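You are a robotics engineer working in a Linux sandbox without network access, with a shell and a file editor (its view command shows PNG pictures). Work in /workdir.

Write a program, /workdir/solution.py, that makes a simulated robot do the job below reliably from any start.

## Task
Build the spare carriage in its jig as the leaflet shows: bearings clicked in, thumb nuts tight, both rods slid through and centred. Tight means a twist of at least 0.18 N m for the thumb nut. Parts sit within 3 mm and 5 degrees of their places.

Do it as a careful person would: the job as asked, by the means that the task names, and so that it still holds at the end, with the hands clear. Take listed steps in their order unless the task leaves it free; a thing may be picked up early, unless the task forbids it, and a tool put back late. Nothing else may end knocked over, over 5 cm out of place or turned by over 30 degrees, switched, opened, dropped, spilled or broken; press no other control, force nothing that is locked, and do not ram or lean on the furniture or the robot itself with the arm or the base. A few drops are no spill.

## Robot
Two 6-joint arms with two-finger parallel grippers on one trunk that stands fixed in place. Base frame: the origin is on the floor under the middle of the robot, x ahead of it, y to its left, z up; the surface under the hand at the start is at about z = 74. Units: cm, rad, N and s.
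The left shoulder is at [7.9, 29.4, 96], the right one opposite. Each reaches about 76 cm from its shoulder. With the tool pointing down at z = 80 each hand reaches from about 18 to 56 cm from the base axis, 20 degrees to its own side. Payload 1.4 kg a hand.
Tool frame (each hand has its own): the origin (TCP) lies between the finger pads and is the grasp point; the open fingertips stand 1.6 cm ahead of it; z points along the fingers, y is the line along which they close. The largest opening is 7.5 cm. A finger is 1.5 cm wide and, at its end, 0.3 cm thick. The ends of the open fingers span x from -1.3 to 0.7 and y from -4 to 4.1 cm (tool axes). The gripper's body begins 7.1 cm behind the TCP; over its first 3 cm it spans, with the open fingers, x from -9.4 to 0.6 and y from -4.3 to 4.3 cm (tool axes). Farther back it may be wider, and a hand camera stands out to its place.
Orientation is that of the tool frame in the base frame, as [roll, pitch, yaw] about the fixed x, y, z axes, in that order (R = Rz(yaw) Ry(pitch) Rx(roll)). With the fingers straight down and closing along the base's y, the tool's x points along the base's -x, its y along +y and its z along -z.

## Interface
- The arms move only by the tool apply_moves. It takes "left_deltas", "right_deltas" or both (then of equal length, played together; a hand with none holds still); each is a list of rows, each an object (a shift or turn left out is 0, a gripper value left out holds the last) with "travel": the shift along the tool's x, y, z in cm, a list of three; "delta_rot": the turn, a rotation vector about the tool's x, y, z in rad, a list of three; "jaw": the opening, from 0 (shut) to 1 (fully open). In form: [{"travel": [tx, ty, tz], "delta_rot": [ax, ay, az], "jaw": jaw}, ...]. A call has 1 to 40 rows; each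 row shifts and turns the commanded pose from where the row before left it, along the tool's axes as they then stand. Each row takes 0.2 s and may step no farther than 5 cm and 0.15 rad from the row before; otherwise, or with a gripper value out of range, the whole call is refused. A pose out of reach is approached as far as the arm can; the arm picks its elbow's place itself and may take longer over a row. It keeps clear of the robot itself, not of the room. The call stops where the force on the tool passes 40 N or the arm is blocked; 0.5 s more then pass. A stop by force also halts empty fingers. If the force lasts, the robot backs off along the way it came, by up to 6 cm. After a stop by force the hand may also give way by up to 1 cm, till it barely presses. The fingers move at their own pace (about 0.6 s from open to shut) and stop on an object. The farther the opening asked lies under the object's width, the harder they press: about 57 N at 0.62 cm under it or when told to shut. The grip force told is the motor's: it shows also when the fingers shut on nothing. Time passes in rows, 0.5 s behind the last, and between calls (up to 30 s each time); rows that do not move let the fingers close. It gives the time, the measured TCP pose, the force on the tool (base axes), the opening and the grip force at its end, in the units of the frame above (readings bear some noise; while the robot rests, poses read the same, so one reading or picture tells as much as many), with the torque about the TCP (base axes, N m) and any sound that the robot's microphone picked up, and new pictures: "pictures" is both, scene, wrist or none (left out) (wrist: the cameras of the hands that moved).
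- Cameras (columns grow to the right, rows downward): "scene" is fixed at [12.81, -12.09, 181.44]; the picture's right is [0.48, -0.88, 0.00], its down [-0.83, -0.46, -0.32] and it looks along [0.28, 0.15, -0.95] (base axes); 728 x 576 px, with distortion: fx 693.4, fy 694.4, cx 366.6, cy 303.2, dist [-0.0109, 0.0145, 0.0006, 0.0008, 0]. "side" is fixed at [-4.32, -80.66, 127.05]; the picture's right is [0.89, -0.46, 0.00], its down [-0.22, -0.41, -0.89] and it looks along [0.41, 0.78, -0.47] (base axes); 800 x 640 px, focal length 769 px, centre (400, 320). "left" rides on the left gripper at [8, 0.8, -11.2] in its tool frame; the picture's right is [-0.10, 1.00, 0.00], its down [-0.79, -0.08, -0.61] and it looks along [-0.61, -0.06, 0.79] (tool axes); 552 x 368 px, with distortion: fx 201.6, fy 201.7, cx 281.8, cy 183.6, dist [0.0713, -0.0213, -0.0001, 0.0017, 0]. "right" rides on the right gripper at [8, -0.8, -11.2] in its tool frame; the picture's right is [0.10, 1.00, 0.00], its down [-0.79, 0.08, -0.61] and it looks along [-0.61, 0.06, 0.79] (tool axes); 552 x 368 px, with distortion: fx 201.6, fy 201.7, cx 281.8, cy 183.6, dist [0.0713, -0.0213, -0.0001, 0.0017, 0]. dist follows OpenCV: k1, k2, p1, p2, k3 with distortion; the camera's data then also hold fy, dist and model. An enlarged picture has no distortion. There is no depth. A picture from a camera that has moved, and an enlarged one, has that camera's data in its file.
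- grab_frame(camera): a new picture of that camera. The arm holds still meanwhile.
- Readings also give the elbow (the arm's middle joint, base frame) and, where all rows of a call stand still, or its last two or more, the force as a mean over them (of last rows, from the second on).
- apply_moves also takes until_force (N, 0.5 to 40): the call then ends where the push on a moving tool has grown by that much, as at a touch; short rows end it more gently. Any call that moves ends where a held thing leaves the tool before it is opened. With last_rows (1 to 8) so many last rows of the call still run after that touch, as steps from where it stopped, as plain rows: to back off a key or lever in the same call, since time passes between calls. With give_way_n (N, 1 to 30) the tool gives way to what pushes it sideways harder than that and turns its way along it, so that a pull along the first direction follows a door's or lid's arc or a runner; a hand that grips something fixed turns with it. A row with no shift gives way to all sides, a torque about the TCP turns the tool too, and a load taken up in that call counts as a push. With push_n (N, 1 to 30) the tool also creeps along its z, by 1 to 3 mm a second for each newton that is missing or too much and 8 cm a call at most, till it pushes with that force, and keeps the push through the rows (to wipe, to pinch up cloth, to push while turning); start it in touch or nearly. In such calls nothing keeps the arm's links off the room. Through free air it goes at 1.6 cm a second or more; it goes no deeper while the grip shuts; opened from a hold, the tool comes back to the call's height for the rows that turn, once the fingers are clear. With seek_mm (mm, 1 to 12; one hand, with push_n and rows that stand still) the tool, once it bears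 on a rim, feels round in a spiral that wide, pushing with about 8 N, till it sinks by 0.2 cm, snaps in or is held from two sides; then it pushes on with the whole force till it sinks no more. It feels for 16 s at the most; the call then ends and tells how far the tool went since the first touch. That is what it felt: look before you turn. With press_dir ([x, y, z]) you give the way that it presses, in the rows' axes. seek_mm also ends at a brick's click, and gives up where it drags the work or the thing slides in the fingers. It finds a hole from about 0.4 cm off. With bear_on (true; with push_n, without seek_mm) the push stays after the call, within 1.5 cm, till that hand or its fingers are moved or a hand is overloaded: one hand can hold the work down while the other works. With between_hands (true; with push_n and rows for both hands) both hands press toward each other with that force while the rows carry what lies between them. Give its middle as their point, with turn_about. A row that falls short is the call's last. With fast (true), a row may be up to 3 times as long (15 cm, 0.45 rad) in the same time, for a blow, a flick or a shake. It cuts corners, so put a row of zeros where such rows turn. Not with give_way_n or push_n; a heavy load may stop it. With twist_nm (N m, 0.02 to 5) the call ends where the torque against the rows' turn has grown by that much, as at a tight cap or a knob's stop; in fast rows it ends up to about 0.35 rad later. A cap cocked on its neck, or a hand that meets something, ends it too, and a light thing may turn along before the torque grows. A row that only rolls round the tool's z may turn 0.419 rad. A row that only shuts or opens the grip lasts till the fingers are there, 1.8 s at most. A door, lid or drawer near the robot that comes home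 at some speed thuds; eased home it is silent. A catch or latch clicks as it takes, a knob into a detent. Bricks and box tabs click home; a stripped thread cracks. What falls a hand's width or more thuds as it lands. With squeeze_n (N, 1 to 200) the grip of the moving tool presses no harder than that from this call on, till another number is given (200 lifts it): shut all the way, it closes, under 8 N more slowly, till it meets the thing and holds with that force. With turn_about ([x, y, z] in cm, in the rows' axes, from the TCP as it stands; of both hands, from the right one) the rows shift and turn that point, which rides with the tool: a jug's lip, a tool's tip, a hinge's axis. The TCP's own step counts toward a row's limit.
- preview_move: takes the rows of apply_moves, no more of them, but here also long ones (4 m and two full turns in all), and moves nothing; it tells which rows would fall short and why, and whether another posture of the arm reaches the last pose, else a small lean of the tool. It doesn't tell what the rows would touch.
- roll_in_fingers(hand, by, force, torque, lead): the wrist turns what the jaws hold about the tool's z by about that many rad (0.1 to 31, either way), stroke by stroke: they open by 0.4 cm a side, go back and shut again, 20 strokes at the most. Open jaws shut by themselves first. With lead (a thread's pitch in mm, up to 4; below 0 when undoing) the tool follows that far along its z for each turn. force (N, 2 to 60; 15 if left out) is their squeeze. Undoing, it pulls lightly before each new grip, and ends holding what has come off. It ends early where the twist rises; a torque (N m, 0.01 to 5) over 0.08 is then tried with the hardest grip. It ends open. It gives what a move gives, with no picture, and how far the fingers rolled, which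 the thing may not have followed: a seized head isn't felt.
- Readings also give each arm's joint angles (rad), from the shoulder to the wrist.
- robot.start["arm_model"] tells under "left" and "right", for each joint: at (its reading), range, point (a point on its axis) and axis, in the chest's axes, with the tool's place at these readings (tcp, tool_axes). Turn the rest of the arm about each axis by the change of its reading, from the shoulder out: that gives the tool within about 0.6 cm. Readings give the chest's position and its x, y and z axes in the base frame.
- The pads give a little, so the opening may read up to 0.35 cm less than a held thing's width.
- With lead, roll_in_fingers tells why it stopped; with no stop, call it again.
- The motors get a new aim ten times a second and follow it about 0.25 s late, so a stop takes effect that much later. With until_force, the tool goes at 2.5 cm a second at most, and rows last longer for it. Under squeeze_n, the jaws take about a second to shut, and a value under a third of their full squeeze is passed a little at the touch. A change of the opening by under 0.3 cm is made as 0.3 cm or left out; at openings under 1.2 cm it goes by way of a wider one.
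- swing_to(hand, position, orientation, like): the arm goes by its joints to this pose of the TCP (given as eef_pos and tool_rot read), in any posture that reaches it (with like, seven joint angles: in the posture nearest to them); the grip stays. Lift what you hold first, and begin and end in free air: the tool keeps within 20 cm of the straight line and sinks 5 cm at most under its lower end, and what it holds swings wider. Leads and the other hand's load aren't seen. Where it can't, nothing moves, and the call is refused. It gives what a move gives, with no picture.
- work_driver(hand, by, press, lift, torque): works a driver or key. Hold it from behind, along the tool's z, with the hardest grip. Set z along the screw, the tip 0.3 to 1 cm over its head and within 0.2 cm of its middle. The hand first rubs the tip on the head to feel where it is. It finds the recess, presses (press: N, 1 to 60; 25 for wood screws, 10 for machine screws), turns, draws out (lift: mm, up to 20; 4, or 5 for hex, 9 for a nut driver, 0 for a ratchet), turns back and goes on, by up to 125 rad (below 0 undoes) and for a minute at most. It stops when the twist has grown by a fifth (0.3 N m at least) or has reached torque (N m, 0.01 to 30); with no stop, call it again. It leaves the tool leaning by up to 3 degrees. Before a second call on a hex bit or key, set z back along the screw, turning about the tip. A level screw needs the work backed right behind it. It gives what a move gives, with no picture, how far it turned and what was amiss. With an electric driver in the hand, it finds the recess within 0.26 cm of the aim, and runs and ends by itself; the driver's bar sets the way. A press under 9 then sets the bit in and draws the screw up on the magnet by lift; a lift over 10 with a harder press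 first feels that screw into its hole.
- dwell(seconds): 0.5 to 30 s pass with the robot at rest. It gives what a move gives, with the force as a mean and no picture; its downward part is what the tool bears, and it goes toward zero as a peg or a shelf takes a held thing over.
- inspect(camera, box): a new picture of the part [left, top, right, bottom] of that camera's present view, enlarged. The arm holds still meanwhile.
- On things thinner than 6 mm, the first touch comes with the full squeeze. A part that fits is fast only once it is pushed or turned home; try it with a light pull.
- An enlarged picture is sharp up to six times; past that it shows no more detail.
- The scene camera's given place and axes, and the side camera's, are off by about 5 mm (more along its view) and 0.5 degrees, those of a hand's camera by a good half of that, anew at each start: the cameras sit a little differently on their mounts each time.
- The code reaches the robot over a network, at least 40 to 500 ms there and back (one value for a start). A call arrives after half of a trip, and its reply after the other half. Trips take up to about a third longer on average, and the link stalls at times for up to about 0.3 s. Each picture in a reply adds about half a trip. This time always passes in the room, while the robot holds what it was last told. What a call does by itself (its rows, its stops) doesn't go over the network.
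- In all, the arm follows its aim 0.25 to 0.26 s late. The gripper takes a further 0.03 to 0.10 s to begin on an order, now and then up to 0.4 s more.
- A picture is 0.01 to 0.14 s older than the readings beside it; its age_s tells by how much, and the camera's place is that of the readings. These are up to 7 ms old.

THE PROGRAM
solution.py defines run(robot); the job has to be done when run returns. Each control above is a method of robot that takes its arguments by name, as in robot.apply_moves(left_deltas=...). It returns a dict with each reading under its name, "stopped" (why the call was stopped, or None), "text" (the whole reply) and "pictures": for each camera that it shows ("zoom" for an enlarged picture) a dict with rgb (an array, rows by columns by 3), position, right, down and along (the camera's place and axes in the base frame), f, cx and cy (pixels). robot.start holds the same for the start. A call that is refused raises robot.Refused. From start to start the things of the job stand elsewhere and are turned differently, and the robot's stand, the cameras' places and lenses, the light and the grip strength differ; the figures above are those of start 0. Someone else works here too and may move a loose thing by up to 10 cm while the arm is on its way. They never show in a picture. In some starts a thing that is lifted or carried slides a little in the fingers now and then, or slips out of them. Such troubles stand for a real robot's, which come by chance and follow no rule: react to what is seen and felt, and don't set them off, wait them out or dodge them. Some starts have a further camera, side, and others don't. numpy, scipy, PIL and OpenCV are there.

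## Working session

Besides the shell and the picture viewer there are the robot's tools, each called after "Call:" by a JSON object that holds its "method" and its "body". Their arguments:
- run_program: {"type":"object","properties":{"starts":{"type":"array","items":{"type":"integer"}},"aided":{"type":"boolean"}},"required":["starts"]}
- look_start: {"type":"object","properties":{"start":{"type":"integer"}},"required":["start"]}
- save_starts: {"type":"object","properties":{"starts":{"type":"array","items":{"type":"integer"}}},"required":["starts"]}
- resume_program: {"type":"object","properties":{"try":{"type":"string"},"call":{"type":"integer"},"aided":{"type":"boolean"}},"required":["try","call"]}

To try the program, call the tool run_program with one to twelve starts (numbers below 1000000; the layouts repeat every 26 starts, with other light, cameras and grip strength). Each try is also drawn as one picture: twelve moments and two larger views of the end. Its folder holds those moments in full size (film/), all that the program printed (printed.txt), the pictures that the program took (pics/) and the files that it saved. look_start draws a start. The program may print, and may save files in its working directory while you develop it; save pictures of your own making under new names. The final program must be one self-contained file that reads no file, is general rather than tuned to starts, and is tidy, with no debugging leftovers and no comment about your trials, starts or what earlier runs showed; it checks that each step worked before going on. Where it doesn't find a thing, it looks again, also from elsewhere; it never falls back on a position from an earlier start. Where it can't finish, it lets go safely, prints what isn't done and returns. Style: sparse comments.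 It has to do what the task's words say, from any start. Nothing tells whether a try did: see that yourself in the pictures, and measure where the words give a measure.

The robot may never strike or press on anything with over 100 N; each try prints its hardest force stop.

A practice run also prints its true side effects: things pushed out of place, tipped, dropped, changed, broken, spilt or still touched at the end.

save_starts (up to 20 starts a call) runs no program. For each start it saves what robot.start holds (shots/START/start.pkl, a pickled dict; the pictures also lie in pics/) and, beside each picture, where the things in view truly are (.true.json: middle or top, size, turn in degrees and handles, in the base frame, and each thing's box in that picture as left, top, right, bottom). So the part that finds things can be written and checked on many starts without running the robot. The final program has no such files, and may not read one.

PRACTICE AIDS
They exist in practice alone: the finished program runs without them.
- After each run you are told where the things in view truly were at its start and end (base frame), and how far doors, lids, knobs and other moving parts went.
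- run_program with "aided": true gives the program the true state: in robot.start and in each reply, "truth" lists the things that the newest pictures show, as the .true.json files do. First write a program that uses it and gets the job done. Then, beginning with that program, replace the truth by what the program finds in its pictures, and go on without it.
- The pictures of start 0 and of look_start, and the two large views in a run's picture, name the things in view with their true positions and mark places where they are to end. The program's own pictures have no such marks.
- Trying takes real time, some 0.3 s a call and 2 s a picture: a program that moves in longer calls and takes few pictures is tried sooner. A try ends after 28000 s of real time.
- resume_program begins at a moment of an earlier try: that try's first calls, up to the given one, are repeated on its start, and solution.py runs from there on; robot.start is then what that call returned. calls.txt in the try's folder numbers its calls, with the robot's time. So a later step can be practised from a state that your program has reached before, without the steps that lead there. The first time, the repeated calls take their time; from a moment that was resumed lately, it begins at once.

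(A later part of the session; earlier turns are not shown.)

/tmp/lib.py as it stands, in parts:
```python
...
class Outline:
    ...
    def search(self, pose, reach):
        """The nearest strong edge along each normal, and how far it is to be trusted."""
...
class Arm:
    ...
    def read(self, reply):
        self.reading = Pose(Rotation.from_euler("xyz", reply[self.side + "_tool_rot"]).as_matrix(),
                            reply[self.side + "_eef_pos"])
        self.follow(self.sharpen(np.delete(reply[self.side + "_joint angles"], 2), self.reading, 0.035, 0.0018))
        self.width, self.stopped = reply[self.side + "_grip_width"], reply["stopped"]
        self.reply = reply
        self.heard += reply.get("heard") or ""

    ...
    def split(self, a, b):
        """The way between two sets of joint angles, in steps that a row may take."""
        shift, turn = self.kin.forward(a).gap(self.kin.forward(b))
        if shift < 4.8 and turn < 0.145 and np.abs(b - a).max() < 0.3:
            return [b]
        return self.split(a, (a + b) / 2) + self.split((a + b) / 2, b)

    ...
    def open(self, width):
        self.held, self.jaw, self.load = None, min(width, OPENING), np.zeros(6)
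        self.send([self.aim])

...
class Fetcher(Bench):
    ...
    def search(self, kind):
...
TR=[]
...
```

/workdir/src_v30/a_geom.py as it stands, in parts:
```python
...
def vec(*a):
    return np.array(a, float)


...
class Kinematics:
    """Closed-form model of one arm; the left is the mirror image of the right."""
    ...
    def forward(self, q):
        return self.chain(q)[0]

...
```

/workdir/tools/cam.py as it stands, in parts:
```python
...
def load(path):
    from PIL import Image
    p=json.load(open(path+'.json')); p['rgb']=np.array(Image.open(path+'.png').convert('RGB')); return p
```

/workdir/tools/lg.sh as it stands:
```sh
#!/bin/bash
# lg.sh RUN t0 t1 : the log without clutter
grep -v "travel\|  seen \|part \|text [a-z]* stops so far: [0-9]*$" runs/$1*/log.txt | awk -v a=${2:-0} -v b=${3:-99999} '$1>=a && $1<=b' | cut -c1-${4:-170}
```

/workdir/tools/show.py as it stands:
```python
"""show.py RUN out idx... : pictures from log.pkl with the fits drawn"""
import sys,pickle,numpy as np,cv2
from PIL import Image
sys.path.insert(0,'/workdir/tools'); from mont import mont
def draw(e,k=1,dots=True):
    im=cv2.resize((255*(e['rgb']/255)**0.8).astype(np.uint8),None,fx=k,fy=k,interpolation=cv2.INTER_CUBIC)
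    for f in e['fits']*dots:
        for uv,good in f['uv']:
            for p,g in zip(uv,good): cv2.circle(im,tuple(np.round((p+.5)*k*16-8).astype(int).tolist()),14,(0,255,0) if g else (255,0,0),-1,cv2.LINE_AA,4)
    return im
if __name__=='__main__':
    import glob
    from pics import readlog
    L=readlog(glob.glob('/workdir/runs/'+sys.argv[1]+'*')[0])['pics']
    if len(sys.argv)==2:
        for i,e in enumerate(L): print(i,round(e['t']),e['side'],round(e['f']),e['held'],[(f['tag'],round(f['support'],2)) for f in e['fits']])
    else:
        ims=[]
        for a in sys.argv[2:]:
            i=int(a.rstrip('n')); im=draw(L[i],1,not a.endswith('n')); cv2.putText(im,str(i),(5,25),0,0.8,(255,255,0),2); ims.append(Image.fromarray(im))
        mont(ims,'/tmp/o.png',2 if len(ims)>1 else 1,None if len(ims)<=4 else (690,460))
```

```bash
cd /workdir && cat > /tmp/c1.py <<'E'
exec(open('/tmp/lib.py').read())
import glob,re
for d in sorted(glob.glob('/workdir/runs/0[23][06-7]*')):
    if not os.path.exists(d+'/log.pkl') or '020' in d: continue
    log=open(d+'/log.txt').read().split('\n'); TR=pickle.load(open(d+'/log.pkl','rb'))['trace']
    i0=next((i for i,l in enumerate(log) if 'CHECKPOINT cover' in l),None)
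    if i0 is None: continue
    i1=next((i for i in range(i0,len(log)) if 'CHECKPOINT nut' in log[i]),len(log))
    S=log[i0:i1]; pl=[l for l in S if ' plan cover' in l]; ld=[l for l in S if ' lined' in l]
    if not ld: print(d,'none'); continue
    t=float(ld[0].split()[0]); tr=min(TR,key=lambda x:abs(x['t']-t)); k=Kinematics(tr['side'],vec(7.9,29.4 if tr['side']=='left' else -29.4,96))
    print(d[-13:],'L%d'%(int(d[-4:])%26),tr['side'][0],'q',np.round(tr['q'],2),'z',k.forward(tr['q']).R[:,2],'tries',len(ld),'feels',sum(' feel ' in l for l in S),re.search(r'\[.*\]',ld[0])[0],re.search(r'margin \S+ merit \S+',pl[0])[0],re.findall(r'down (\[.*\])','\n'.join(S)))
E
python3 /tmp/c1.py; grep -n "ELBOW_SET\|UPPER\|LIMITS =" src/a_geom.py src/c_models.py | head; ./tools/tr.py 030_start9370 618 668 2>/dev/null | head -50 || python3 tools/tr.py 030_start9370 618 668 | head -50
```

```text
026_start6242 L2 r q [ 0.4   0.82  1.35  0.92  1.49 -1.14] z [ 0.02  0.09 -1.  ] tries 1 feels 1 [0.08 0.03 0.04] margin 1.00 merit 3.06 ['[-0.14  0.01 -0.19]']
026_start6244 L4 l q [ 0.62  1.07  0.85  1.06  1.34 -0.97] z [-0.   -0.29 -0.96] tries 1 feels 1 [-0.02 -0.03 -0.03] margin 1.00 merit 2.73 ['[-0.04 -0.02 -0.23]']
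026_start6247 L7 r q [ 0.39  1.    1.16  0.55  0.79 -0.96] z [ 0.01  0.76 -0.65] tries 1 feels 1 [-0.03 -0.09  0.15] margin 1.00 merit 2.63 ['[-0.04 -0.07 -0.15]']
026_start6248 L8 l q [ 0.63  1.07  0.84  1.06  1.37 -0.94] z [ 0.02 -0.26 -0.97] tries 1 feels 1 [ 0.02 -0.01  0.09] margin 1.00 merit 2.75 ['[ 0.03 -0.02 -0.21]']
026_start6252 L12 r q [ 0.27  1.03  1.08  0.77  0.72 -1.18] z [-0.04  0.77 -0.64] tries 2 feels 9 [ 0.01 -0.01  0.06] margin 1.00 merit 2.53 ['[-0.13 -0.07 -0.16]']
026_start6255 L15 l q [ 0.62  1.03  0.93  0.98  1.34 -0.92] z [ 0.03 -0.3  -0.95] tries 1 feels 1 [ 0.03 -0.01  0.04] margin 1.00 merit 2.83 ['[ 0.06 -0.04 -0.13]']
026_start6257 L17 l q [ 0.62  1.05  0.9   1.02  1.35 -0.92] z [ 0.01 -0.28 -0.96] tries 1 feels 1 [ 0.15 -0.13  0.06] margin 1.00 merit 2.76 ['[-0.06  0.01 -0.15]']
026_start6260 L20 r q [0.21 0.91 1.2  0.99 1.54 1.78] z [ 0.04  0.04 -1.  ] tries 1 feels 1 [-0.03 -0.04  0.16] margin 1.00 merit 3.04 ['[-0.12  0.08 -0.26]']
026_start6261 L21 r q [ 0.55  0.92  1.13  0.94  1.4  -0.98] z [ 0.04  0.23 -0.97] tries 1 feels 1 [0.06 0.04 0.22] margin 1.00 merit 2.99 ['[ 0.05 -0.01 -0.21]']
026_start6263 L23 r q [ 0.38  1.    1.16  0.58  0.77 -1.02] z [-0.01  0.77 -0.64] tries 1 feels 2 [ 0.03 -0.01  0.05] margin 1.00 merit 2.64 ['[-0.04 -0.18 -0.18]']
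026_start6264 L24 r q [ 0.48  0.88  1.2   0.97  1.42 -1.06] z [ 0.01  0.17 -0.98] tries 1 feels 1 [0.03 0.02 0.09] margin 1.00 merit 2.94 ['[-0.03 -0.03 -0.01]']
027_start6242 L2 r q [ 0.41  0.84  1.31  0.96  1.5  -1.14] z [ 0.01  0.08 -1.  ] tries 1 feels 1 [ 0.06 -0.05  0.13] margin 1.00 merit 3.06 ['[-0.02 -0.   -0.24]']
027_start6260 L20 r q [0.21 0.95 1.1  1.07 1.54 1.79] z [ 0.01  0.03 -1.  ] tries 3 feels 17 [ 0.01 -0.04 -0.06] margin 1.00 merit 3.04 ['[ 0.03 -0.04 -0.09]']
027_start7280 L0 r q [ 0.55  0.99  1.02  1.13  1.61 -1.02] z [ 0.02 -0.03 -1.  ] tries 1 feels 1 [ 0.03 -0.11 -0.12] margin 1.00 merit 3.10 ['[-0.   -0.08 -0.27]']
027_start7281 L1 r q [ 0.11  1.06  0.98  0.9   0.81 -1.36] z [ 0.07  0.7  -0.71] tries 1 feels 1 [0.1  0.03 0.09] margin 1.00 merit 1.95 ['[-0.11 -0.02 -0.33]']
027_start7283 L3 r q [ 0.4   1.    1.03  0.84  1.05 -1.13] z [ 0.02  0.55 -0.84] tries 1 feels 1 [0.17 0.05 0.26] margin 1.00 merit 2.68 ['[ 0.07  0.02 -0.07]']
027_start7285 L5 r q [ 0.41  0.96  1.03  0.94  1.3  -1.19] z [ 0.07  0.32 -0.94] tries 1 feels 1 [-0.01 -0.02 -0.  ] margin 1.00 merit 2.86 ['[-0.1  -0.07 -0.39]']
027_start7289 L9 r q [ 0.37  1.12  0.94  0.57  0.82 -1.08] z [ 0.09  0.77 -0.64] tries 1 feels 1 [0.02 0.02 0.04] margin 1.00 merit 1.74 ['[-0.04 -0.17 -0.38]']
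027_start7290 L10 r q [ 0.38  1.2   0.71  0.76  0.8  -1.05] z [ 0.04  0.76 -0.64] tries 1 feels 1 [0.18 0.05 0.19] margin 1.00 merit 2.27 ['[-0.   -0.11  0.  ]']
027_start7291 L11 r q [ 0.26  1.09  0.95  0.7   0.72 -1.1 ] z [ 0.05  0.79 -0.6 ] tries 2 feels 12 [0.1  0.02 0.13] margin 1.00 merit 2.41 ['[ 0.03 -0.22 -0.25]']
027_start7294 L14 r q [ 0.21  1.09  0.94  0.83  0.84 -1.29] z [ 0.06  0.69 -0.72] tries 1 feels 1 [-0.   -0.01 -0.1 ] margin 1.00 merit 1.91 ['[-0.03 -0.03 -0.06]']
027_start7296 L16 l q [ 0.63  1.01  0.95  0.96  1.35 -0.94] z [ 0.04 -0.31 -0.95] tries 1 feels 1 [ 0.18 -0.13  0.13] margin 1.00 merit 2.77 ['[ 0.03 -0.01 -0.09]']
027_start7301 L21 r q [ 0.55  0.92  1.14  0.92  1.38 -1.  ] z [ 0.04  0.25 -0.97] tries 1 feels 1 [-0.02 -0.01  0.07] margin 1.00 merit 2.99 ['[ 0.07  0.08 -0.19]']
030_start9361 L1 r q [ 0.17  1.08  0.9   0.97  0.98 -1.35] z [ 0.06  0.57 -0.82] tries 1 feels 3 [ 0.13 -0.01 -0.07] margin 1.00 merit 1.91 ['[ 0.   -0.04 -0.01]']
030_start9366 L6 r q [ 0.48  1.03  0.98  0.78  1.05 -0.96] z [ 0.04  0.58 -0.81] tries 1 feels 5 [0.32 0.16 0.41] margin 1.00 merit 2.63 ['[-0.03 -0.01 -0.06]']
030_start9369 L9 r q [ 0.37  1.12  0.93  0.58  0.82 -1.07] z [ 0.08  0.77 -0.64] tries 1 feels 5 [ 0.06 -0.    0.25] margin 1.00 merit 1.73 ['[-0.09 -0.28 -0.17]']
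030_start9370 L10 r q [ 0.38  1.19  0.74  0.74  0.83 -1.05] z [ 0.06  0.75 -0.66] tries 2 feels 8 [0.08 0.26 0.09] margin 1.00 merit 2.16 []
030_start9371 L11 r q [ 0.27  1.1   0.92  0.74  0.71 -1.14] z [ 0.03  0.8  -0.6 ] tries 1 feels 1 [ 0.12 -0.    0.03] margin 1.00 merit 2.38 ['[-0.12 -0.06 -0.12]']
030_start9373 L13 r q [ 0.54  0.85  1.33  0.58  1.07 -0.98] z [ 0.04  0.58 -0.81] tries 1 feels 1 [0.1  0.01 0.25] margin 1.00 merit 2.78 ['[-0.02  0.03 -0.1 ]']
030_start9374 L14 r q [ 0.22  1.1   0.92  0.86  0.85 -1.3 ] z [ 0.05  0.69 -0.73] tries 1 feels 1 [-0.01  0.01 -0.02] margin 1.00 merit 1.91 ['[-0.04 -0.01 -0.12]']
030_start9378 L18 r q [ 0.34  1.02  0.97  1.02  1.15 -1.22] z [-0.02  0.42 -0.91] tries 1 feels 1 [0.2  0.08 0.2 ] margin 1.00 merit 2.71 ['[ 0.14  0.05 -0.04]']
030_start9379 L19 l q [ 0.59  1.06  0.88  1.13  1.51 -0.95] z [ 0.02 -0.09 -1.  ] tries 1 feels 4 [-0.08  0.05  0.04] margin 1.00 merit 2.87 ['[ 0.01 -0.19 -0.06]']
030_start9380 L20 r q [0.22 0.95 1.11 1.07 1.55 1.8 ] z [ 0.01  0.02 -1.  ] tries 1 feels 1 [0.03 0.02 0.13] margin 1.00 merit 3.03 ['[ 0.06  0.02 -0.29]']
030_start9382 L22 l q [ 0.43  1.1   0.79  1.04  1.15 -1.09] z [-0.   -0.45 -0.89] tries 1 feels 4 [-0.34  0.23 -0.19] margin 1.00 merit 2.53 ['[ 0.   -0.2  -0.03]']
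030_start9385 L25 r q [ 0.42  1.    1.16  0.55  0.84 -1.02] z [ 0.02  0.74 -0.68] tries 1 feels 1 [0.12 0.04 0.42] margin 1.00 merit 2.61 ['[-0.04  0.   -0.14]']
src/a_geom.py:104:SHOULDER, UPPER, FORE, WRIST, ELBOW_SET = 2.0, 26.4, 25.225, 7.4, 0.24
src/a_geom.py:106:LIMITS = np.array([[-2.583, 3.019], [-1.535, 2.059], [0.035, 3.054],
src/a_geom.py:123:        elbow = shoulder + UPPER * along(q[1])
src/a_geom.py:124:        wrist = elbow + FORE * along(q[1] + q[2] - ELBOW_SET)
src/a_geom.py:152:        bend = math.acos(max(-1, min(1, (d * d - UPPER ** 2 - FORE ** 2) / (2 * UPPER * FORE))))
src/a_geom.py:153:        q1 = math.atan2(r, h) - math.atan2(FORE * math.sin(bend), UPPER + FORE * math.cos(bend))
src/a_geom.py:154:        q2 = bend + ELBOW_SET
src/a_geom.py:158:        return q, UPPER + FORE - d
```

```bash
cd /workdir && cat tools/tr.py; python3 tools/tr.py 030_start9370 618 668 | head -60; python3 tools/show.py 030_start9370 | awk '$2>=618 && $2<=672'
```

```text
exec(open('/tmp/lib.py').read())
import sys,glob
L=pickle.load(open(glob.glob('/workdir/runs/'+sys.argv[1]+'*/log.pkl')[0],'rb'))['trace']
t0,t1=float(sys.argv[2]),float(sys.argv[3])
np.set_printoptions(precision=3,suppress=True,linewidth=250)
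for e in L:
    if t0<=e['t']<=t1:
        k=Kinematics(e['side'],vec(6,30 if e['side']=='left' else -30,96))
        d=twist(k.forward(e['q']),k.forward(e['aim']))
        print('%.0f'%e['t'],e['n'],'lag',e['aim']-e['q'],'off',np.round(d[:3],1),np.round(norm(d[3:]),2),'p',np.round(e['p'],2),'F',e['F'],'M',e['M'],'w',e['w'])
620 20 lag [-0.004  0.043 -0.059  0.036 -0.026 -0.014] off [-0.   0.1 -0.6] 0.03 p [59.38 -0.37 84.1 ] F [-12.7, -2.8, -0.5] M [-0.09, -0.07, -0.07] w 4.9
622 4 lag [ 0.006  0.024  0.004 -0.035 -0.002  0.02 ] off [ 0.   0.4 -1.2] 0.01 p [59.31 -0.2  81.94] F [-6.8, -2.4, 1.1] M [-0.08, 0.05, 0.03] w 4.9
623 3 lag [ 0.002  0.001 -0.033 -0.016 -0.025  0.002] off [0.7 0.8 1.4] 0.05 p [59.99  0.09 82.15] F [-6.6, -1.4, -0.7] M [-0.11, 0.02, -0.03] w 4.9
625 3 lag [ 0.     0.018 -0.004 -0.004 -0.016  0.001] off [-0.2  0.2 -0.8] 0.02 p [59.7   0.16 80.91] F [-5.1, -2.1, 0.4] M [-0.12, 0.05, 0.0] w 4.9
626 2 lag [ 0.002 -0.049  0.023 -0.004  0.031  0.004] off [ 0.4 -0.2  1.8] 0.04 p [59.76  0.19 81.04] F [12.2, 4.5, -1.8] M [0.07, 0.09, 0.03] w 4.9
627 2 lag [-0.    -0.052  0.021 -0.     0.033  0.002] off [ 0.5 -0.4  2.1] 0.04 p [59.77  0.16 81.01] F [16.1, 6.0, -2.7] M [0.07, 0.11, 0.04] w 4.9
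628 2 lag [-0.001 -0.054  0.018  0.     0.035  0.003] off [ 0.6 -0.4  2.3] 0.05 p [59.74  0.11 80.98] F [11.7, 3.9, -3.1] M [0.14, -0.02, 0.02] w 4.9
629 2 lag [ 0.    -0.04   0.    -0.005  0.02   0.002] off [ 0.7 -0.   2.2] 0.05 p [59.69 -0.17 81.32] F [8.8, 3.4, -2.7] M [0.04, 0.06, 0.07] w 4.9
631 7 lag [-0.001  0.024 -0.004 -0.022 -0.026  0.002] off [-0.   0.3 -0.9] 0.03 p [60.26  0.15 81.15] F [-5.2, -1.9, 1.3] M [-0.17, 0.03, -0.07] w 4.9
633 7 lag [-0.009 -0.028  0.025  0.002  0.004 -0.01 ] off [ 0.1 -0.6  0.8] 0.01 p [59.58 -0.23 80.95] F [14.0, 4.8, 0.6] M [-0.06, 0.13, -0.12] w 4.9
635 8 lag [ 0.011  0.039 -0.006  0.018  0.047  0.022] off [-0.8 -0.4 -2.5] 0.08 p [59.57  0.07 80.98] F [-13.2, -4.8, 1.8] M [0.3, -0.07, 0.12] w 4.9
637 7 lag [-0.011  0.045 -0.024  0.041  0.005 -0.009] off [-0.5 -1.  -2.1] 0.06 p [59.44 -0.41 80.67] F [-13.1, -3.1, 1.0] M [0.01, 0.0, -0.1] w 4.9
638 3 lag [ 0.001 -0.003  0.008 -0.003  0.011 -0.001] off [ 0.  -0.1 -0.1] 0.01 p [59.5  -0.26 80.98] F [8.9, 2.8, 2.4] M [-0.11, 0.08, -0.07] w 4.9
640 5 lag [-0.    -0.041 -0.019  0.02   0.002  0.003] off [0.4 0.1 2.8] 0.04 p [59.66 -0.2  82.58] F [3.0, 1.2, -3.6] M [0.06, -0.08, 0.03] w 4.9
641 3 lag [ 0.005  0.024 -0.01   0.007  0.015  0.011] off [-0.3  0.  -1.2] 0.03 p [59.98  0.02 82.92] F [-14.1, -5.2, -0.9] M [0.09, -0.11, 0.11] w 4.9
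644 5 lag [-0.005  0.028 -0.011 -0.009 -0.023 -0.017] off [ 0.1  0.  -1. ] 0.02 p [59.54 -0.07 81.08] F [-9.5, -2.7, 1.8] M [-0.12, 0.01, -0.09] w 4.9
645 2 lag [-0.006 -0.001  0.024 -0.024 -0.023 -0.011] off [-0.  -0.  -0.4] 0.02 p [60.46  0.32 82.55] F [-10.4, -2.6, -0.8] M [-0.12, -0.03, -0.09] w 4.9
646 2 lag [-0.001  0.018 -0.003  0.001  0.006  0.   ] off [-0.1 -0.2 -1. ] 0.02 p [59.53  0.08 80.95] F [-13.9, -4.4, 0.5] M [0.05, -0.05, 0.03] w 4.9
647 2 lag [-0.007  0.016 -0.023 -0.009 -0.002  0.   ] off [ 0.6 -0.1 -0. ] 0.02 p [59.64  0.07 81.06] F [-1.0, 0.3, 0.5] M [-0.04, 0.1, 0.0] w 4.9
648 2 lag [-0.007  0.019 -0.035  0.    -0.002  0.001] off [ 0.7 -0.1  0. ] 0.02 p [59.58  0.02 80.92] F [-7.0, -1.5, -0.2] M [-0.01, 0.06, 0.01] w 4.9
650 5 lag [ 0.006  0.033 -0.032  0.025  0.015 -0.016] off [-0.2  0.  -1.2] 0.03 p [60.16  0.13 81.04] F [-14.4, -4.3, 0.8] M [0.08, -0.03, 0.01] w 4.9
651 6 lag [-0.008 -0.031  0.026 -0.004  0.001 -0.011] off [ 0.2 -0.5  1. ] 0.02 p [59.75 -0.28 80.9 ] F [13.9, 5.0, 0.7] M [-0.09, 0.15, -0.04] w 4.9
654 8 lag [ 0.009  0.05  -0.031  0.035  0.039  0.013] off [-0.7 -0.3 -2.4] 0.07 p [59.64  0.09 80.95] F [-12.8, -5.2, 2.3] M [0.26, -0.04, 0.05] w 4.9
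655 7 lag [-0.01   0.042 -0.019  0.032 -0.002 -0.01 ] off [-0.5 -0.8 -2. ] 0.05 p [59.61 -0.46 80.62] F [-10.6, -3.4, 2.6] M [-0.03, -0.04, -0.11] w 4.9
657 3 lag [-0.002 -0.009  0.027 -0.02  -0.001 -0.002] off [-0.  -0.1 -0.2] 0.0 p [59.71 -0.42 81.06] F [0.1, 0.3, -0.1] M [-0.03, -0.05, -0.02] w 4.9
658 5 lag [-0.    -0.018 -0.026  0.014 -0.002  0.002] off [0.3 0.1 1.8] 0.03 p [59.97 -0.31 83.76] F [-5.5, -0.8, -3.5] M [0.03, -0.11, 0.02] w 4.9
660 6 lag [ 0.006  0.04  -0.027 -0.01   0.014  0.009] off [ 0.2  0.2 -1.5] 0.01 p [60.24  0.18 83.57] F [-6.9, -3.7, 1.9] M [0.03, 0.04, 0.07] w 4.9
662 5 lag [ 0.006  0.023 -0.037  0.015 -0.027 -0.013] off [-0.2  0.7 -0. ] 0.03 p [59.41 -0.16 81.36] F [-11.1, -4.2, 0.2] M [-0.08, -0.08, -0.09] w 4.9
665 4 lag [ 0.002  0.015 -0.084  0.016 -0.015 -0.002] off [0.9 0.8 1.9] 0.06 p [58.49 -0.25 80.19] F [11.7, 3.6, 0.4] M [-0.06, 0.05, -0.09] w 4.9
139 620 right 414 cover [('sight', 0.86)]
140 620 right 1214 cover [('held', 0.98)]
141 622 right 1214 cover [('held', 0.98), ('reg', 0.81)]
142 622 right 666 cover [('reg', 0.81)]
143 623 right 1214 cover [('held', 0.98), ('reg', 0.83)]
144 623 right 659 cover [('reg', 0.83)]
145 640 right 1214 cover [('held', 0.99), ('reg', 0.82)]
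146 640 right 667 cover [('reg', 0.82)]
147 641 right 1214 cover [('held', 0.96), ('reg', 0.81)]
148 641 right 668 cover [('reg', 0.81)]
149 658 right 1214 cover [('held', 0.98), ('reg', 0.7)]
150 658 right 680 cover [('reg', 0.7)]
151 660 right 1214 cover [('held', 0.97), ('reg', 0.82)]
152 660 right 661 cover [('reg', 0.82)]
153 662 right 1214 cover [('held', 0.96), ('reg', 0.56)]
154 662 right 670 cover [('reg', 0.56)]
155 670 right 1214 cover [('held', 0.97)]
```

```bash
cd /workdir && t0=$(grep "CHECKPOINT rod" runs/030_start9378/log.txt | head -1 | awk '{print $1}'); ./tools/lg.sh 030_start9378 $t0 $((t0+330)) 200 | grep -v "sight\|refit\|travel" | head -120
```

```text
  1527 c800 CHECKPOINT rod call 800
  1527 c800 plan rod [ 50.2  -34.62  76.  ] [0.05 1.   0.  ] right margin 1.00 merit 2.59 z [-0.03 -0.57 -0.82] y [ 1.   -0.05  0.  ]
  1538 c804 plan rod [ 50.91 -34.57  76.  ] [0.01 1.   0.  ] right margin 1.00 merit 2.54 z [-0.01 -0.57 -0.82] y [ 1.   -0.01  0.  ]
  1546 c809 at grip [-0.1   0.05 -0.14]
  1548 c810 shut 0.68 of 0.80
  1550 c812 held rod 0.66 76 rear -0.08 60.12 tip moved [ 0.07  0.   -0.05] w 0.68
  1550 c812 CHECKPOINT held call 812
  1564 c817 held rod 0.79 112 rear 0.00 70.97 tip moved [-0.01 -0.01  0.  ] w 0.68
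  1569 c821   tip [(np.float64(-0.1), 24, 12), (np.float64(0.1), 55, 12), (np.float64(0.3), 26, 11)]
  1569 c821 held rod 0.60 89 rear 0.00 66.36 tip moved [-0.    0.02  0.  ] w 0.68
  1569 c822 register [0.87] 431 [-0.04 -0.2   0.05 -0.12  0.08  0.26]
  1569 c822 line up [ 0.23 -0.26  0.52] [-0.14 -0.    0.24]
  1572 c825   tip [(np.float64(0.06), 52, 12), (np.float64(0.54), 78, 11)]
  1572 c825 held rod 0.61 92 rear 0.00 66.65 tip moved [-0.05  0.01 -0.06] w 0.68
  1572 c826 register [0.85] 490 [ 0.02 -0.02  0.01 -0.11  0.09 -0.07]
  1572 c826 line up [ 0.13 -0.11  0.07] [-0.37 -0.01 -0.18]
  1579 c831 lined 0 [-0.01  0.03  0.11]
  1582 c832   feel 0 1.12 -0.05 -0.06 lead 0.15 [10.6, -2.2, -3.1]
  1582 c833 register [0.89] 427 [-0.01  0.04  0.02  0.05 -0.03  0.18]
  1584 c834 fed -12.61 to -12.60 spin 0.000 force 0.0 [-0.08 -0.   -0.01] [0.007, -0.048, 0.01, -0.027, 0.011, 0.016] [9.4, -1.9, -4.4] [0.06, 0.06, 0.1] 
  1587 c835 fed -11.45 to -11.40 spin 0.000 force 0.0 [-0.07 -0.    0.05] [0.008, -0.045, 0.003, -0.022, 0.012, 0.016] [9.5, -1.4, -4.0] [0.08, 0.07, 0.13] 
  1589 c836 fed -10.24 to -10.20 spin 0.000 force 0.0 [-0.09 -0.    0.07] [0.008, -0.047, 0.009, -0.029, 0.011, 0.013] [8.1, -1.8, -3.0] [0.02, 0.04, 0.12] 
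  1589 c837 register [0.87] 518 [-0.08  0.12  0.09  0.37  0.1   0.01]
  1592 c838 fed -9.36 to -9.20 spin 0.000 force 0.0 [-0.08 -0.    0.08] [0.009, -0.039, -0.005, -0.019, 0.005, 0.011] [9.7, -0.9, -3.0] [0.05, 0.07, 0.05] 
  1594 c839 fed -8.32 to -8.30 spin -0.007 force 0.0 [-0.02 -0.    0.09] [0.007, -0.046, 0.011, -0.034, 0.001, 0.015] [7.6, -1.0, -2.9] [0.02, 0.06, 0.09] 
  1594 c840 register [0.86] 499 [-0.02  0.07 -0.    0.28  0.08 -0.15]
  1596 c841 fed -7.77 to -7.60 spin 0.000 force 0.0 [ 0.03 -0.   -0.07] [0.007, -0.012, 0.003, -0.025, -0.002, 0.015] [5.0, -0.4, -0.3] [0.0, 0.09, 0.07] 
  1599 c842 fed -7.64 to -7.47 spin 0.000 force 1.0 [ 0.01 -0.   -0.02] [0.014, -0.047, 0.005, -0.029, -0.016, 0.015] [9.9, -1.1, -5.0] [-0.07, 0.09, 0.08] 
  1601 c843 fed -7.34 to -7.34 spin 0.000 force 2.0 [0.07 0.   0.03] [0.018, -0.047, -0.008, -0.028, -0.036, 0.015] [5.5, -2.3, -5.2] [-0.1, -0.03, 0.17] 
  1603 c844 fed -7.34 to -7.04 spin 0.000 force 1.0 [0.06 0.   0.03] [0.018, -0.046, 0.005, -0.03, -0.019, 0.021] [7.8, -2.9, -4.1] [-0.05, 0.08, 0.14] 
  1605 c845 fed -7.27 to -7.04 spin 0.000 force 2.0 [ 0.05 -0.    0.05] [0.023, -0.046, 0.005, -0.032, -0.036, 0.022] [8.2, -3.4, -3.7] [-0.07, 0.06, 0.1] 
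  1607 c846 fed -7.20 to -6.97 spin 0.000 force 3.0 [ 0.03 -0.    0.07] [0.03, -0.045, 0.002, -0.032, -0.051, 0.022] [7.3, -5.1, -3.6] [-0.07, 0.07, 0.19] 
  1610 c847 fed -7.14 to -6.90 spin 0.000 force 4.0 [ 0.03 -0.    0.1 ] [0.035, -0.041, -0.005, -0.028, -0.071, 0.024] [9.7, -5.8, -3.7] [-0.07, 0.09, 0.23] 
  1612 c848 fed -7.09 to -6.84 spin 0.000 force 5.0 [ 0.03 -0.    0.1 ] [0.042, -0.041, -0.006, -0.029, -0.086, 0.026] [8.4, -6.5, -4.1] [-0.1, 0.09, 0.22] 
  1614 c849 fed -7.47 to -7.49 spin 0.000 force 0.0 [-0.04 -0.    0.06] [-0.01, -0.045, 0.006, 0.016, -0.035, -0.016] [8.4, 1.3, -4.8] [-0.13, -0.07, -0.11] 
  1616 c850 fed -8.19 to -8.27 spin -0.007 force 0.0 [ 0.02 -0.   -0.03] [-0.011, -0.048, 0.005, -0.023, -0.028, -0.018] [7.7, 1.5, -3.9] [-0.21, 0.1, -0.09] 
  1616 c851 register [0.84] 489 [ 0.06 -0.11 -0.05 -0.13 -0.   -0.21]
  1619 c852 fed -7.60 to -7.60 spin 0.000 force 0.0 [-0.06 -0.    0.01] [0.007, -0.043, 0.003, -0.029, 0.0, 0.013] [10.4, -1.3, -4.7] [-0.04, 0.1, 0.13] 
  1621 c853 fed -7.29 to -7.30 spin -0.007 force 1.0 [-0.05 -0.    0.02] [0.013, -0.042, 0.001, -0.031, -0.015, 0.014] [6.0, -1.9, -4.2] [-0.06, 0.06, 0.16] 
  1623 c854 fed -7.23 to -6.99 spin -0.007 force 1.0 [-0.06 -0.    0.05] [0.017, -0.042, 0.004, -0.04, -0.019, 0.019] [5.8, -2.7, -2.9] [0.02, 0.08, 0.14] 
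  1625 c855 fed -7.17 to -6.93 spin -0.007 force 2.0 [-0.05 -0.    0.06] [0.024, -0.04, -0.001, -0.036, -0.033, 0.021] [9.2, -4.0, -2.8] [-0.03, 0.09, 0.26] 
  1628 c856 fed -7.11 to -6.87 spin -0.007 force 3.0 [-0.03 -0.    0.07] [0.03, -0.041, 0.002, -0.041, -0.05, 0.021] [9.3, -5.0, -3.3] [-0.02, 0.16, 0.29] 
  1630 c857 fed -7.03 to -6.81 spin -0.007 force 4.0 [-0.02 -0.    0.09] [0.036, -0.041, 0.002, -0.043, -0.066, 0.024] [8.5, -5.6, -2.7] [-0.06, 0.12, 0.3] 
  1632 c858 fed -6.97 to -6.73 spin -0.007 force 5.0 [-0.03 -0.    0.12] [0.043, -0.04, -0.001, -0.043, -0.083, 0.026] [9.8, -6.2, -3.6] [-0.03, 0.06, 0.3] 
  1634 c859 fed -7.42 to -7.37 spin 0.000 force 0.0 [-0.04 -0.    0.03] [-0.009, -0.045, 0.003, 0.019, -0.029, -0.014] [4.8, 1.8, -5.0] [-0.07, -0.07, -0.12] 
  1636 c860 fed -7.95 to -8.22 spin -0.007 force 0.0 [0.05 0.   0.03] [-0.014, -0.048, 0.01, -0.03, -0.028, -0.014] [7.2, 2.4, -4.0] [-0.21, 0.03, -0.07] 
  1636 c861 register [0.87] 494 [ 0.03  0.03 -0.01 -0.13 -0.11 -0.08]
  1639 c862 fed -7.70 to -7.68 spin 0.000 force 1.0 [-0.08 -0.   -0.02] [0.014, -0.045, -0.004, -0.021, -0.027, 0.013] [6.4, -1.4, -5.4] [-0.14, 0.01, 0.02] 
  1641 c863 fed -7.35 to -7.40 spin -0.007 force 1.0 [-0.1  -0.    0.04] [0.013, -0.047, 0.003, -0.033, -0.012, 0.018] [7.2, -1.6, -3.8] [-0.07, 0.0, 0.11] 
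  1643 c864 fed -7.29 to -7.05 spin -0.007 force 1.0 [-0.12 -0.    0.06] [0.017, -0.044, -0.001, -0.034, -0.017, 0.022] [6.5, -1.9, -3.6] [-0.03, 0.01, 0.18] 
  1646 c865 fed -7.24 to -6.99 spin -0.014 force 2.0 [-0.12 -0.    0.1 ] [0.023, -0.044, 0.005, -0.043, -0.034, 0.023] [8.8, -4.2, -4.2] [-0.08, 0.08, 0.23] 
  1648 c866 fed -7.16 to -6.94 spin -0.014 force 3.0 [-0.11 -0.    0.11] [0.029, -0.044, 0.004, -0.045, -0.051, 0.025] [7.0, -4.4, -3.6] [-0.03, 0.09, 0.22] 
  1650 c867 fed -7.11 to -6.86 spin -0.021 force 4.0 [-0.11 -0.    0.14] [0.035, -0.041, -0.002, -0.041, -0.069, 0.027] [9.9, -5.1, -3.9] [-0.05, 0.14, 0.3] 
  1652 c868 fed -7.09 to -6.81 spin 0.000 force 5.0 [ 0.03 -0.    0.18] [0.042, 0.021, -0.023, -0.047, -0.081, 0.028] [-3.8, -7.4, 1.9] [0.0, 0.13, 0.44] 
  1654 c869 fed -7.50 to -7.49 spin 0.007 force 0.0 [-0.02 -0.    0.07] [-0.009, 0.024, -0.028, 0.023, -0.029, -0.014] [-7.1, 2.4, 0.8] [-0.11, -0.07, -0.06] 
  1656 c870 fed -8.23 to -8.30 spin 0.000 force 0.0 [-0.07 -0.    0.02] [-0.01, -0.009, -0.012, 0.019, -0.026, -0.018] [4.3, 1.6, -2.0] [-0.14, -0.06, -0.1] 
  1656 c871 register [0.86] 503 [ 0.01 -0.    0.02 -0.02 -0.03 -0.03]
  1659 c872 fed -7.81 to -7.60 spin 0.007 force 0.0 [-0.09 -0.    0.02] [0.01, 0.027, -0.033, 0.024, 0.001, 0.017] [-9.5, -0.4, 0.7] [0.03, -0.18, 0.01] 
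  1661 c873 fed -7.44 to -7.51 spin 0.000 force 1.0 [-0.05 -0.   -0.01] [0.013, 0.023, -0.028, -0.029, -0.01, 0.013] [-6.1, -1.7, 1.6] [-0.01, 0.05, 0.13] 
  1663 c874 fed -7.36 to -7.14 spin 0.000 force 1.0 [-0.04 -0.    0.  ] [0.019, 0.024, -0.028, -0.033, -0.027, 0.021] [-9.5, -3.7, 1.8] [-0.07, 0.01, 0.21] 
  1666 c875 fed -7.24 to -7.06 spin 0.000 force 2.0 [-0.02 -0.    0.04] [0.025, -0.009, -0.028, -0.035, -0.027, 0.023] [-2.5, -4.1, -0.3] [0.04, 0.05, 0.26] 
  1668 c876 fed -7.11 to -6.94 spin 0.007 force 3.0 [-0.05 -0.    0.06] [0.031, 0.027, -0.036, 0.019, -0.045, 0.026] [-7.4, -6.2, 1.2] [0.02, -0.15, 0.29] 
  1670 c877 fed -7.05 to -6.81 spin 0.007 force 4.0 [-0.05 -0.    0.08] [0.039, 0.028, -0.036, 0.016, -0.061, 0.03] [-6.6, -6.5, 1.6] [-0.04, -0.13, 0.34] 
  1672 c878 fed -6.97 to -6.75 spin 0.007 force 5.0 [-0.02 -0.    0.1 ] [0.044, 0.027, -0.034, 0.011, -0.079, 0.032] [-6.9, -7.8, 1.6] [0.02, -0.06, 0.45] 
  1674 c879 fed -7.31 to -7.37 spin 0.007 force 0.0 [-0.   -0.    0.03] [-0.009, 0.023, -0.028, 0.025, -0.027, -0.013] [-9.2, 0.8, 1.1] [-0.11, -0.05, -0.06] 
  1676 c880 fed -7.99 to -8.11 spin 0.007 force 0.0 [-0.08 -0.    0.02] [-0.011, 0.024, -0.031, 0.027, -0.025, -0.017] [-8.5, 0.8, 0.2] [-0.12, -0.07, -0.11] 
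  1679 c881 fed -8.91 to -8.90 spin 0.000 force 0.0 [-0.09 -0.   -0.02] [-0.008, 0.024, -0.032, 0.024, -0.024, -0.018] [-8.2, 1.2, 0.2] [-0.11, -0.04, -0.1] 
  1681 c882 fed -9.73 to -9.80 spin 0.000 force 0.0 [-0.07 -0.    0.02] [-0.011, 0.022, -0.03, 0.02, -0.028, -0.014] [-8.6, 1.3, 0.3] [-0.08, -0.06, -0.13] 
  1683 c883 fed -10.80 to -10.80 spin 0.000 force 0.0 [-0.08 -0.   -0.  ] [-0.011, 0.023, -0.036, 0.025, -0.032, -0.016] [-5.3, 1.6, 0.8] [-0.16, -0.07, -0.06] 
  1685 c884 fed -11.98 to -12.00 spin 0.000 force 0.0 [-0.09 -0.   -0.05] [-0.01, 0.024, -0.039, 0.03, -0.032, -0.019] [-10.4, 3.3, 0.3] [-0.18, -0.09, -0.12] 
  1687 c885 fed -13.19 to -13.20 spin 0.000 force 0.0 [-0.05 -0.   -0.04] [-0.011, 0.018, -0.029, 0.019, -0.035, -0.015] [-9.1, 3.4, -0.1] [-0.27, -0.03, -0.11] 
  1694 c891   tip [(np.float64(0.12), 69, 12), (np.float64(0.46), 76, 11), (np.float64(0.84), 41, 10)]
  1694 c891 held rod 0.74 213 rear -0.08 70.31 tip moved [-0.01 -0.07 -0.15] w 0.68
  1694 c892 register [0.85] 456 [ 0.02 -0.13 -0.05 -0.29 -0.02  0.38]
  1694 c892 line up [ 0.13  0.03 -0.15] [-0.65 -0.01  0.67]
  1701 c897 lined 0 [0.05 0.02 0.04]
  1704 c898   feel 0 1.09 0.12 -0.13 lead 0.15 [9.3, -3.5, -3.7]
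  1704 c899 register [0.88] 366 [-0.12  0.15  0.1   0.23  0.02  0.22]
  1707 c900 fed -12.88 to -12.60 spin 0.000 force 0.0 [-0.07 -0.    0.07] [0.01, -0.042, 0.005, -0.023, 0.002, 0.015] [7.9, -1.7, -3.9] [0.0, 0.03, 0.06] 
  1709 c901 fed -11.56 to -11.40 spin 0.000 force 0.0 [-0.01 -0.    0.06] [0.01, -0.043, 0.005, -0.023, 0.001, 0.018] [10.4, -1.9, -2.8] [0.0, 0.05, 0.07] 
  1711 c902 fed -10.21 to -10.20 spin 0.000 force 0.0 [-0.08 -0.    0.02] [0.008, -0.041, -0.003, -0.015, 0.0, 0.012] [7.4, -1.1, -4.0] [0.05, 0.05, 0.08] 
  1711 c903 register [0.86] 484 [0.02 0.02 0.03 0.12 0.03 0.01]
  1714 c904 fed -9.30 to -9.20 spin -0.007 force 0.0 [-0.07 -0.    0.03] [0.008, -0.038, -0.006, -0.012, -0.007, 0.009] [9.4, -1.7, -4.3] [0.01, 0.12, 0.04] 
  1716 c905 fed -8.29 to -8.30 spin -0.007 force 0.0 [-0.02 -0.    0.04] [0.007, -0.041, 0.0, -0.018, -0.006, 0.011] [7.6, -1.0, -3.1] [-0.03, 0.03, 0.07] 
  1716 c906 register [0.83] 447 [-0.04  0.08 -0.04  0.2   0.05 -0.3 ]
  1718 c907 fed -7.86 to -7.60 spin 0.000 force 0.0 [-0.02 -0.    0.01] [0.009, -0.042, 0.001, -0.023, -0.009, 0.013] [9.7, -0.9, -4.5] [-0.04, 0.06, 0.05] 
  1721 c908 fed -7.67 to -7.56 spin -0.007 force 1.0 [-0.01 -0.   -0.02] [0.013, -0.043, 0.001, -0.025, -0.022, 0.013] [9.4, -1.9, -3.6] [-0.07, 0.05, 0.13] 
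  1723 c909 fed -7.53 to -7.37 spin 0.000 force 2.0 [-0.   -0.   -0.01] [0.021, -0.01, -0.015, -0.025, -0.037, 0.013] [0.4, -3.0, -1.6] [-0.03, 0.08, 0.14] 
  1725 c910 fed -7.42 to -7.23 spin 0.000 force 3.0 [ 0. -0. -0.] [0.028, -0.009, -0.015, -0.027, -0.054, 0.018] [3.5, -3.9, -1.0] [-0.1, 0.12, 0.19] 
  1727 c911 fed -7.31 to -7.12 spin 0.000 force 4.0 [ 0.   -0.    0.06] [0.035, -0.041, -0.003, -0.027, -0.071, 0.02] [7.8, -5.9, -2.8] [-0.12, 0.08, 0.19] 
  1730 c912 fed -7.20 to -7.01 spin 0.000 force 5.0 [ 0.02 -0.    0.07] [0.042, -0.042, -0.001, -0.031, -0.086, 0.024] [9.3, -6.8, -2.6] [-0.13, 0.12, 0.28] 
  1732 c913 fed -7.68 to -7.60 spin 0.000 force 0.0 [-0.07 -0.    0.04] [-0.008, -0.038, -0.008, 0.03, -0.037, -0.018] [5.1, 2.6, -4.7] [-0.23, -0.03, -0.2] 
  1734 c914 fed -8.24 to -8.48 spin -0.007 force 0.0 [ 0.1  -0.    0.07] [-0.015, -0.044, 0.004, -0.02, -0.035, -0.016] [7.7, 1.0, -5.9] [-0.25, 0.07, -0.1] 
  1734 c915 register [0.84] 446 [ 0.07 -0.12 -0.05 -0.18 -0.26 -0.19]
  1736 c916 fed -7.68 to -7.60 spin -0.007 force 0.0 [-0.03 -0.   -0.02] [0.009, -0.044, 0.009, -0.036, -0.001, 0.017] [7.1, -1.7, -3.7] [-0.03, 0.12, 0.07] 
  1739 c917 fed -7.45 to -7.38 spin -0.014 force 1.0 [-0.01 -0.   -0.02] [0.015, -0.043, 0.008, -0.039, -0.017, 0.018] [8.7, -2.7, -2.8] [-0.06, 0.05, 0.18] 
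  1741 c918 fed -7.38 to -7.15 spin -0.014 force 1.0 [-0. -0.  0.] [0.019, -0.042, 0.006, -0.04, -0.017, 0.022] [8.5, -3.0, -2.7] [0.0, 0.04, 0.23] 
  1743 c919 fed -7.32 to -7.08 spin -0.014 force 2.0 [ 0.03 -0.    0.04] [0.024, -0.04, 0.005, -0.04, -0.037, 0.022] [8.5, -4.1, -3.1] [0.04, 0.0, 0.34] 
  1745 c920 fed -7.26 to -7.02 spin -0.021 force 3.0 [ 0.01 -0.    0.05] [0.03, -0.04, 0.002, -0.04, -0.054, 0.022] [8.0, -4.1, -2.6] [-0.04, 0.16, 0.27] 
  1747 c921 fed -7.19 to -6.96 spin -0.021 force 4.0 [-0.02 -0.    0.08] [0.036, -0.037, -0.003, -0.038, -0.071, 0.022] [8.1, -5.7, -2.4] [-0.06, 0.1, 0.32] 
  1750 c922 fed -7.18 to -6.89 spin 0.000 force 5.0 [ 0.07 -0.    0.11] [0.044, 0.028, -0.031, -0.043, -0.084, 0.025] [-9.8, -7.5, 3.1] [-0.03, -0.04, 0.42] 
  1752 c923 fed -7.63 to -7.58 spin 0.000 force 0.0 [-0.03 -0.    0.03] [-0.008, 0.024, -0.014, 0.021, -0.028, -0.014] [-5.5, 1.2, 1.3] [-0.15, -0.05, -0.1] 
  1754 c924 fed -8.31 to -8.43 spin 0.000 force 0.0 [-0.01 -0.    0.07] [-0.011, -0.007, -0.029, 0.021, -0.03, -0.016] [-1.8, 1.9, -2.0] [-0.16, -0.03, -0.13] 
  1754 c925 register [0.84] 496 [ 0.04  0.01  0.09 -0.05  0.12 -0.09]
  1757 c926 fed -7.82 to -7.60 spin 0.007 force 0.0 [-0.12 -0.    0.01] [0.013, 0.024, -0.035, 0.023, -0.001, 0.017] [-8.6, -1.3, -0.1] [-0.04, -0.18, 0.05] 
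  1759 c927 fed -7.39 to -7.52 spin 0.000 force 1.0 [-0.07 -0.    0.05] [0.013, 0.023, -0.036, -0.024, -0.028, 0.013] [-5.2, -1.5, 0.7] [-0.08, 0.08, 0.15] 
  1761 c928 fed -7.32 to -7.09 spin 0.000 force 1.0 [-0.01 -0.    0.05] [0.02, -0.008, -0.035, -0.028, -0.019, 0.021] [-2.1, -4.2, -1.4] [0.05, 0.08, 0.28] 
  1763 c929 fed -7.25 to -7.02 spin 0.007 force 2.0 [-0.05 -0.    0.07] [0.026, 0.023, -0.033, 0.015, -0.064, 0.022] [-5.6, -4.6, 0.9] [-0.06, -0.06, 0.29] 
  1766 c930 fed -7.21 to -6.95 spin 0.007 force 3.0 [-0.05 -0.    0.08] [0.033, 0.024, -0.035, 0.014, -0.079, 0.023] [-9.1, -4.8, 0.3] [-0.08, -0.12, 0.23] 
  1768 c931 fed -7.16 to -6.91 spin 0.007 force 4.0 [-0.03 -0.    0.08] [0.039, 0.019, -0.024, -0.001, -0.094, 0.026] [-8.4, -7.0, 0.5] [-0.06, -0.08, 0.29] 
  1770 c932 fed -7.10 to -6.86 spin 0.007 force 5.0 [-0.02 -0.    0.1 ] [0.045, 0.025, -0.039, 0.016, -0.111, 0.027] [-7.6, -7.9, 0.1] [-0.14, -0.06, 0.33] 
  1772 c933 fed -7.56 to -7.50 spin 0.007 force 0.0 [-0.02 -0.    0.02] [-0.008, 0.025, -0.038, 0.03, -0.031, -0.016] [-8.9, 1.3, -0.3] [-0.12, -0.07, -0.09] 
  1774 c934 fed -8.20 to -8.36 spin 0.000 force 0.0 [ 0.02 -0.    0.15] [-0.014, -0.008, -0.026, 0.015, -0.033, -0.016] [-1.2, 2.0, -2.8] [-0.23, -0.02, -0.08] 
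  1774 c935 register [0.87] 543 [ 0.02 -0.02  0.05  0.04 -0.33  0.12]
  1777 c936 fed -7.73 to -7.60 spin 0.014 force 0.0 [-0.12 -0.01 -0.09] [0.008, 0.023, -0.031, 0.015, -0.008, 0.013] [-9.2, -1.5, 0.0] [-0.04, -0.12, 0.11] 
  1779 c937 fed -7.53 to -7.43 spin 0.000 force 1.0 [ 0.06 -0.   -0.11] [0.016, 0.02, -0.032, -0.028, -0.016, 0.015] [-7.4, -2.9, 1.3] [0.02, 0.06, 0.15] 
  1782 c938 fed -7.41 to -7.23 spin 0.007 force 2.0 [-0.02 -0.   -0.09] [0.024, 0.018, -0.026, 0.006, -0.057, 0.018] [-6.2, -2.8, 0.1] [-0.13, -0.01, 0.11] 
  1784 c939 fed -7.33 to -7.11 spin 0.007 force 3.0 [-0.03 -0.   -0.07] [0.032, 0.021, -0.033, 0.01, -0.074, 0.02] [-10.4, -4.7, 0.0] [-0.11, -0.15, 0.17] 
  1786 c940 fed -7.30 to -7.03 spin 0.007 force 4.0 [-0.04 -0.   -0.06] [0.039, 0.022, -0.035, 0.009, -0.09, 0.022] [-6.6, -6.4, 0.3] [-0.13, -0.07, 0.22] 
  1788 c941 fed -7.22 to -7.00 spin 0.007 force 5.0 [-0.04 -0.   -0.01] [0.044, 0.023, -0.034, 0.006, -0.107, 0.024] [-6.9, -7.0, 0.4] [-0.12, -0.08, 0.26] 
```

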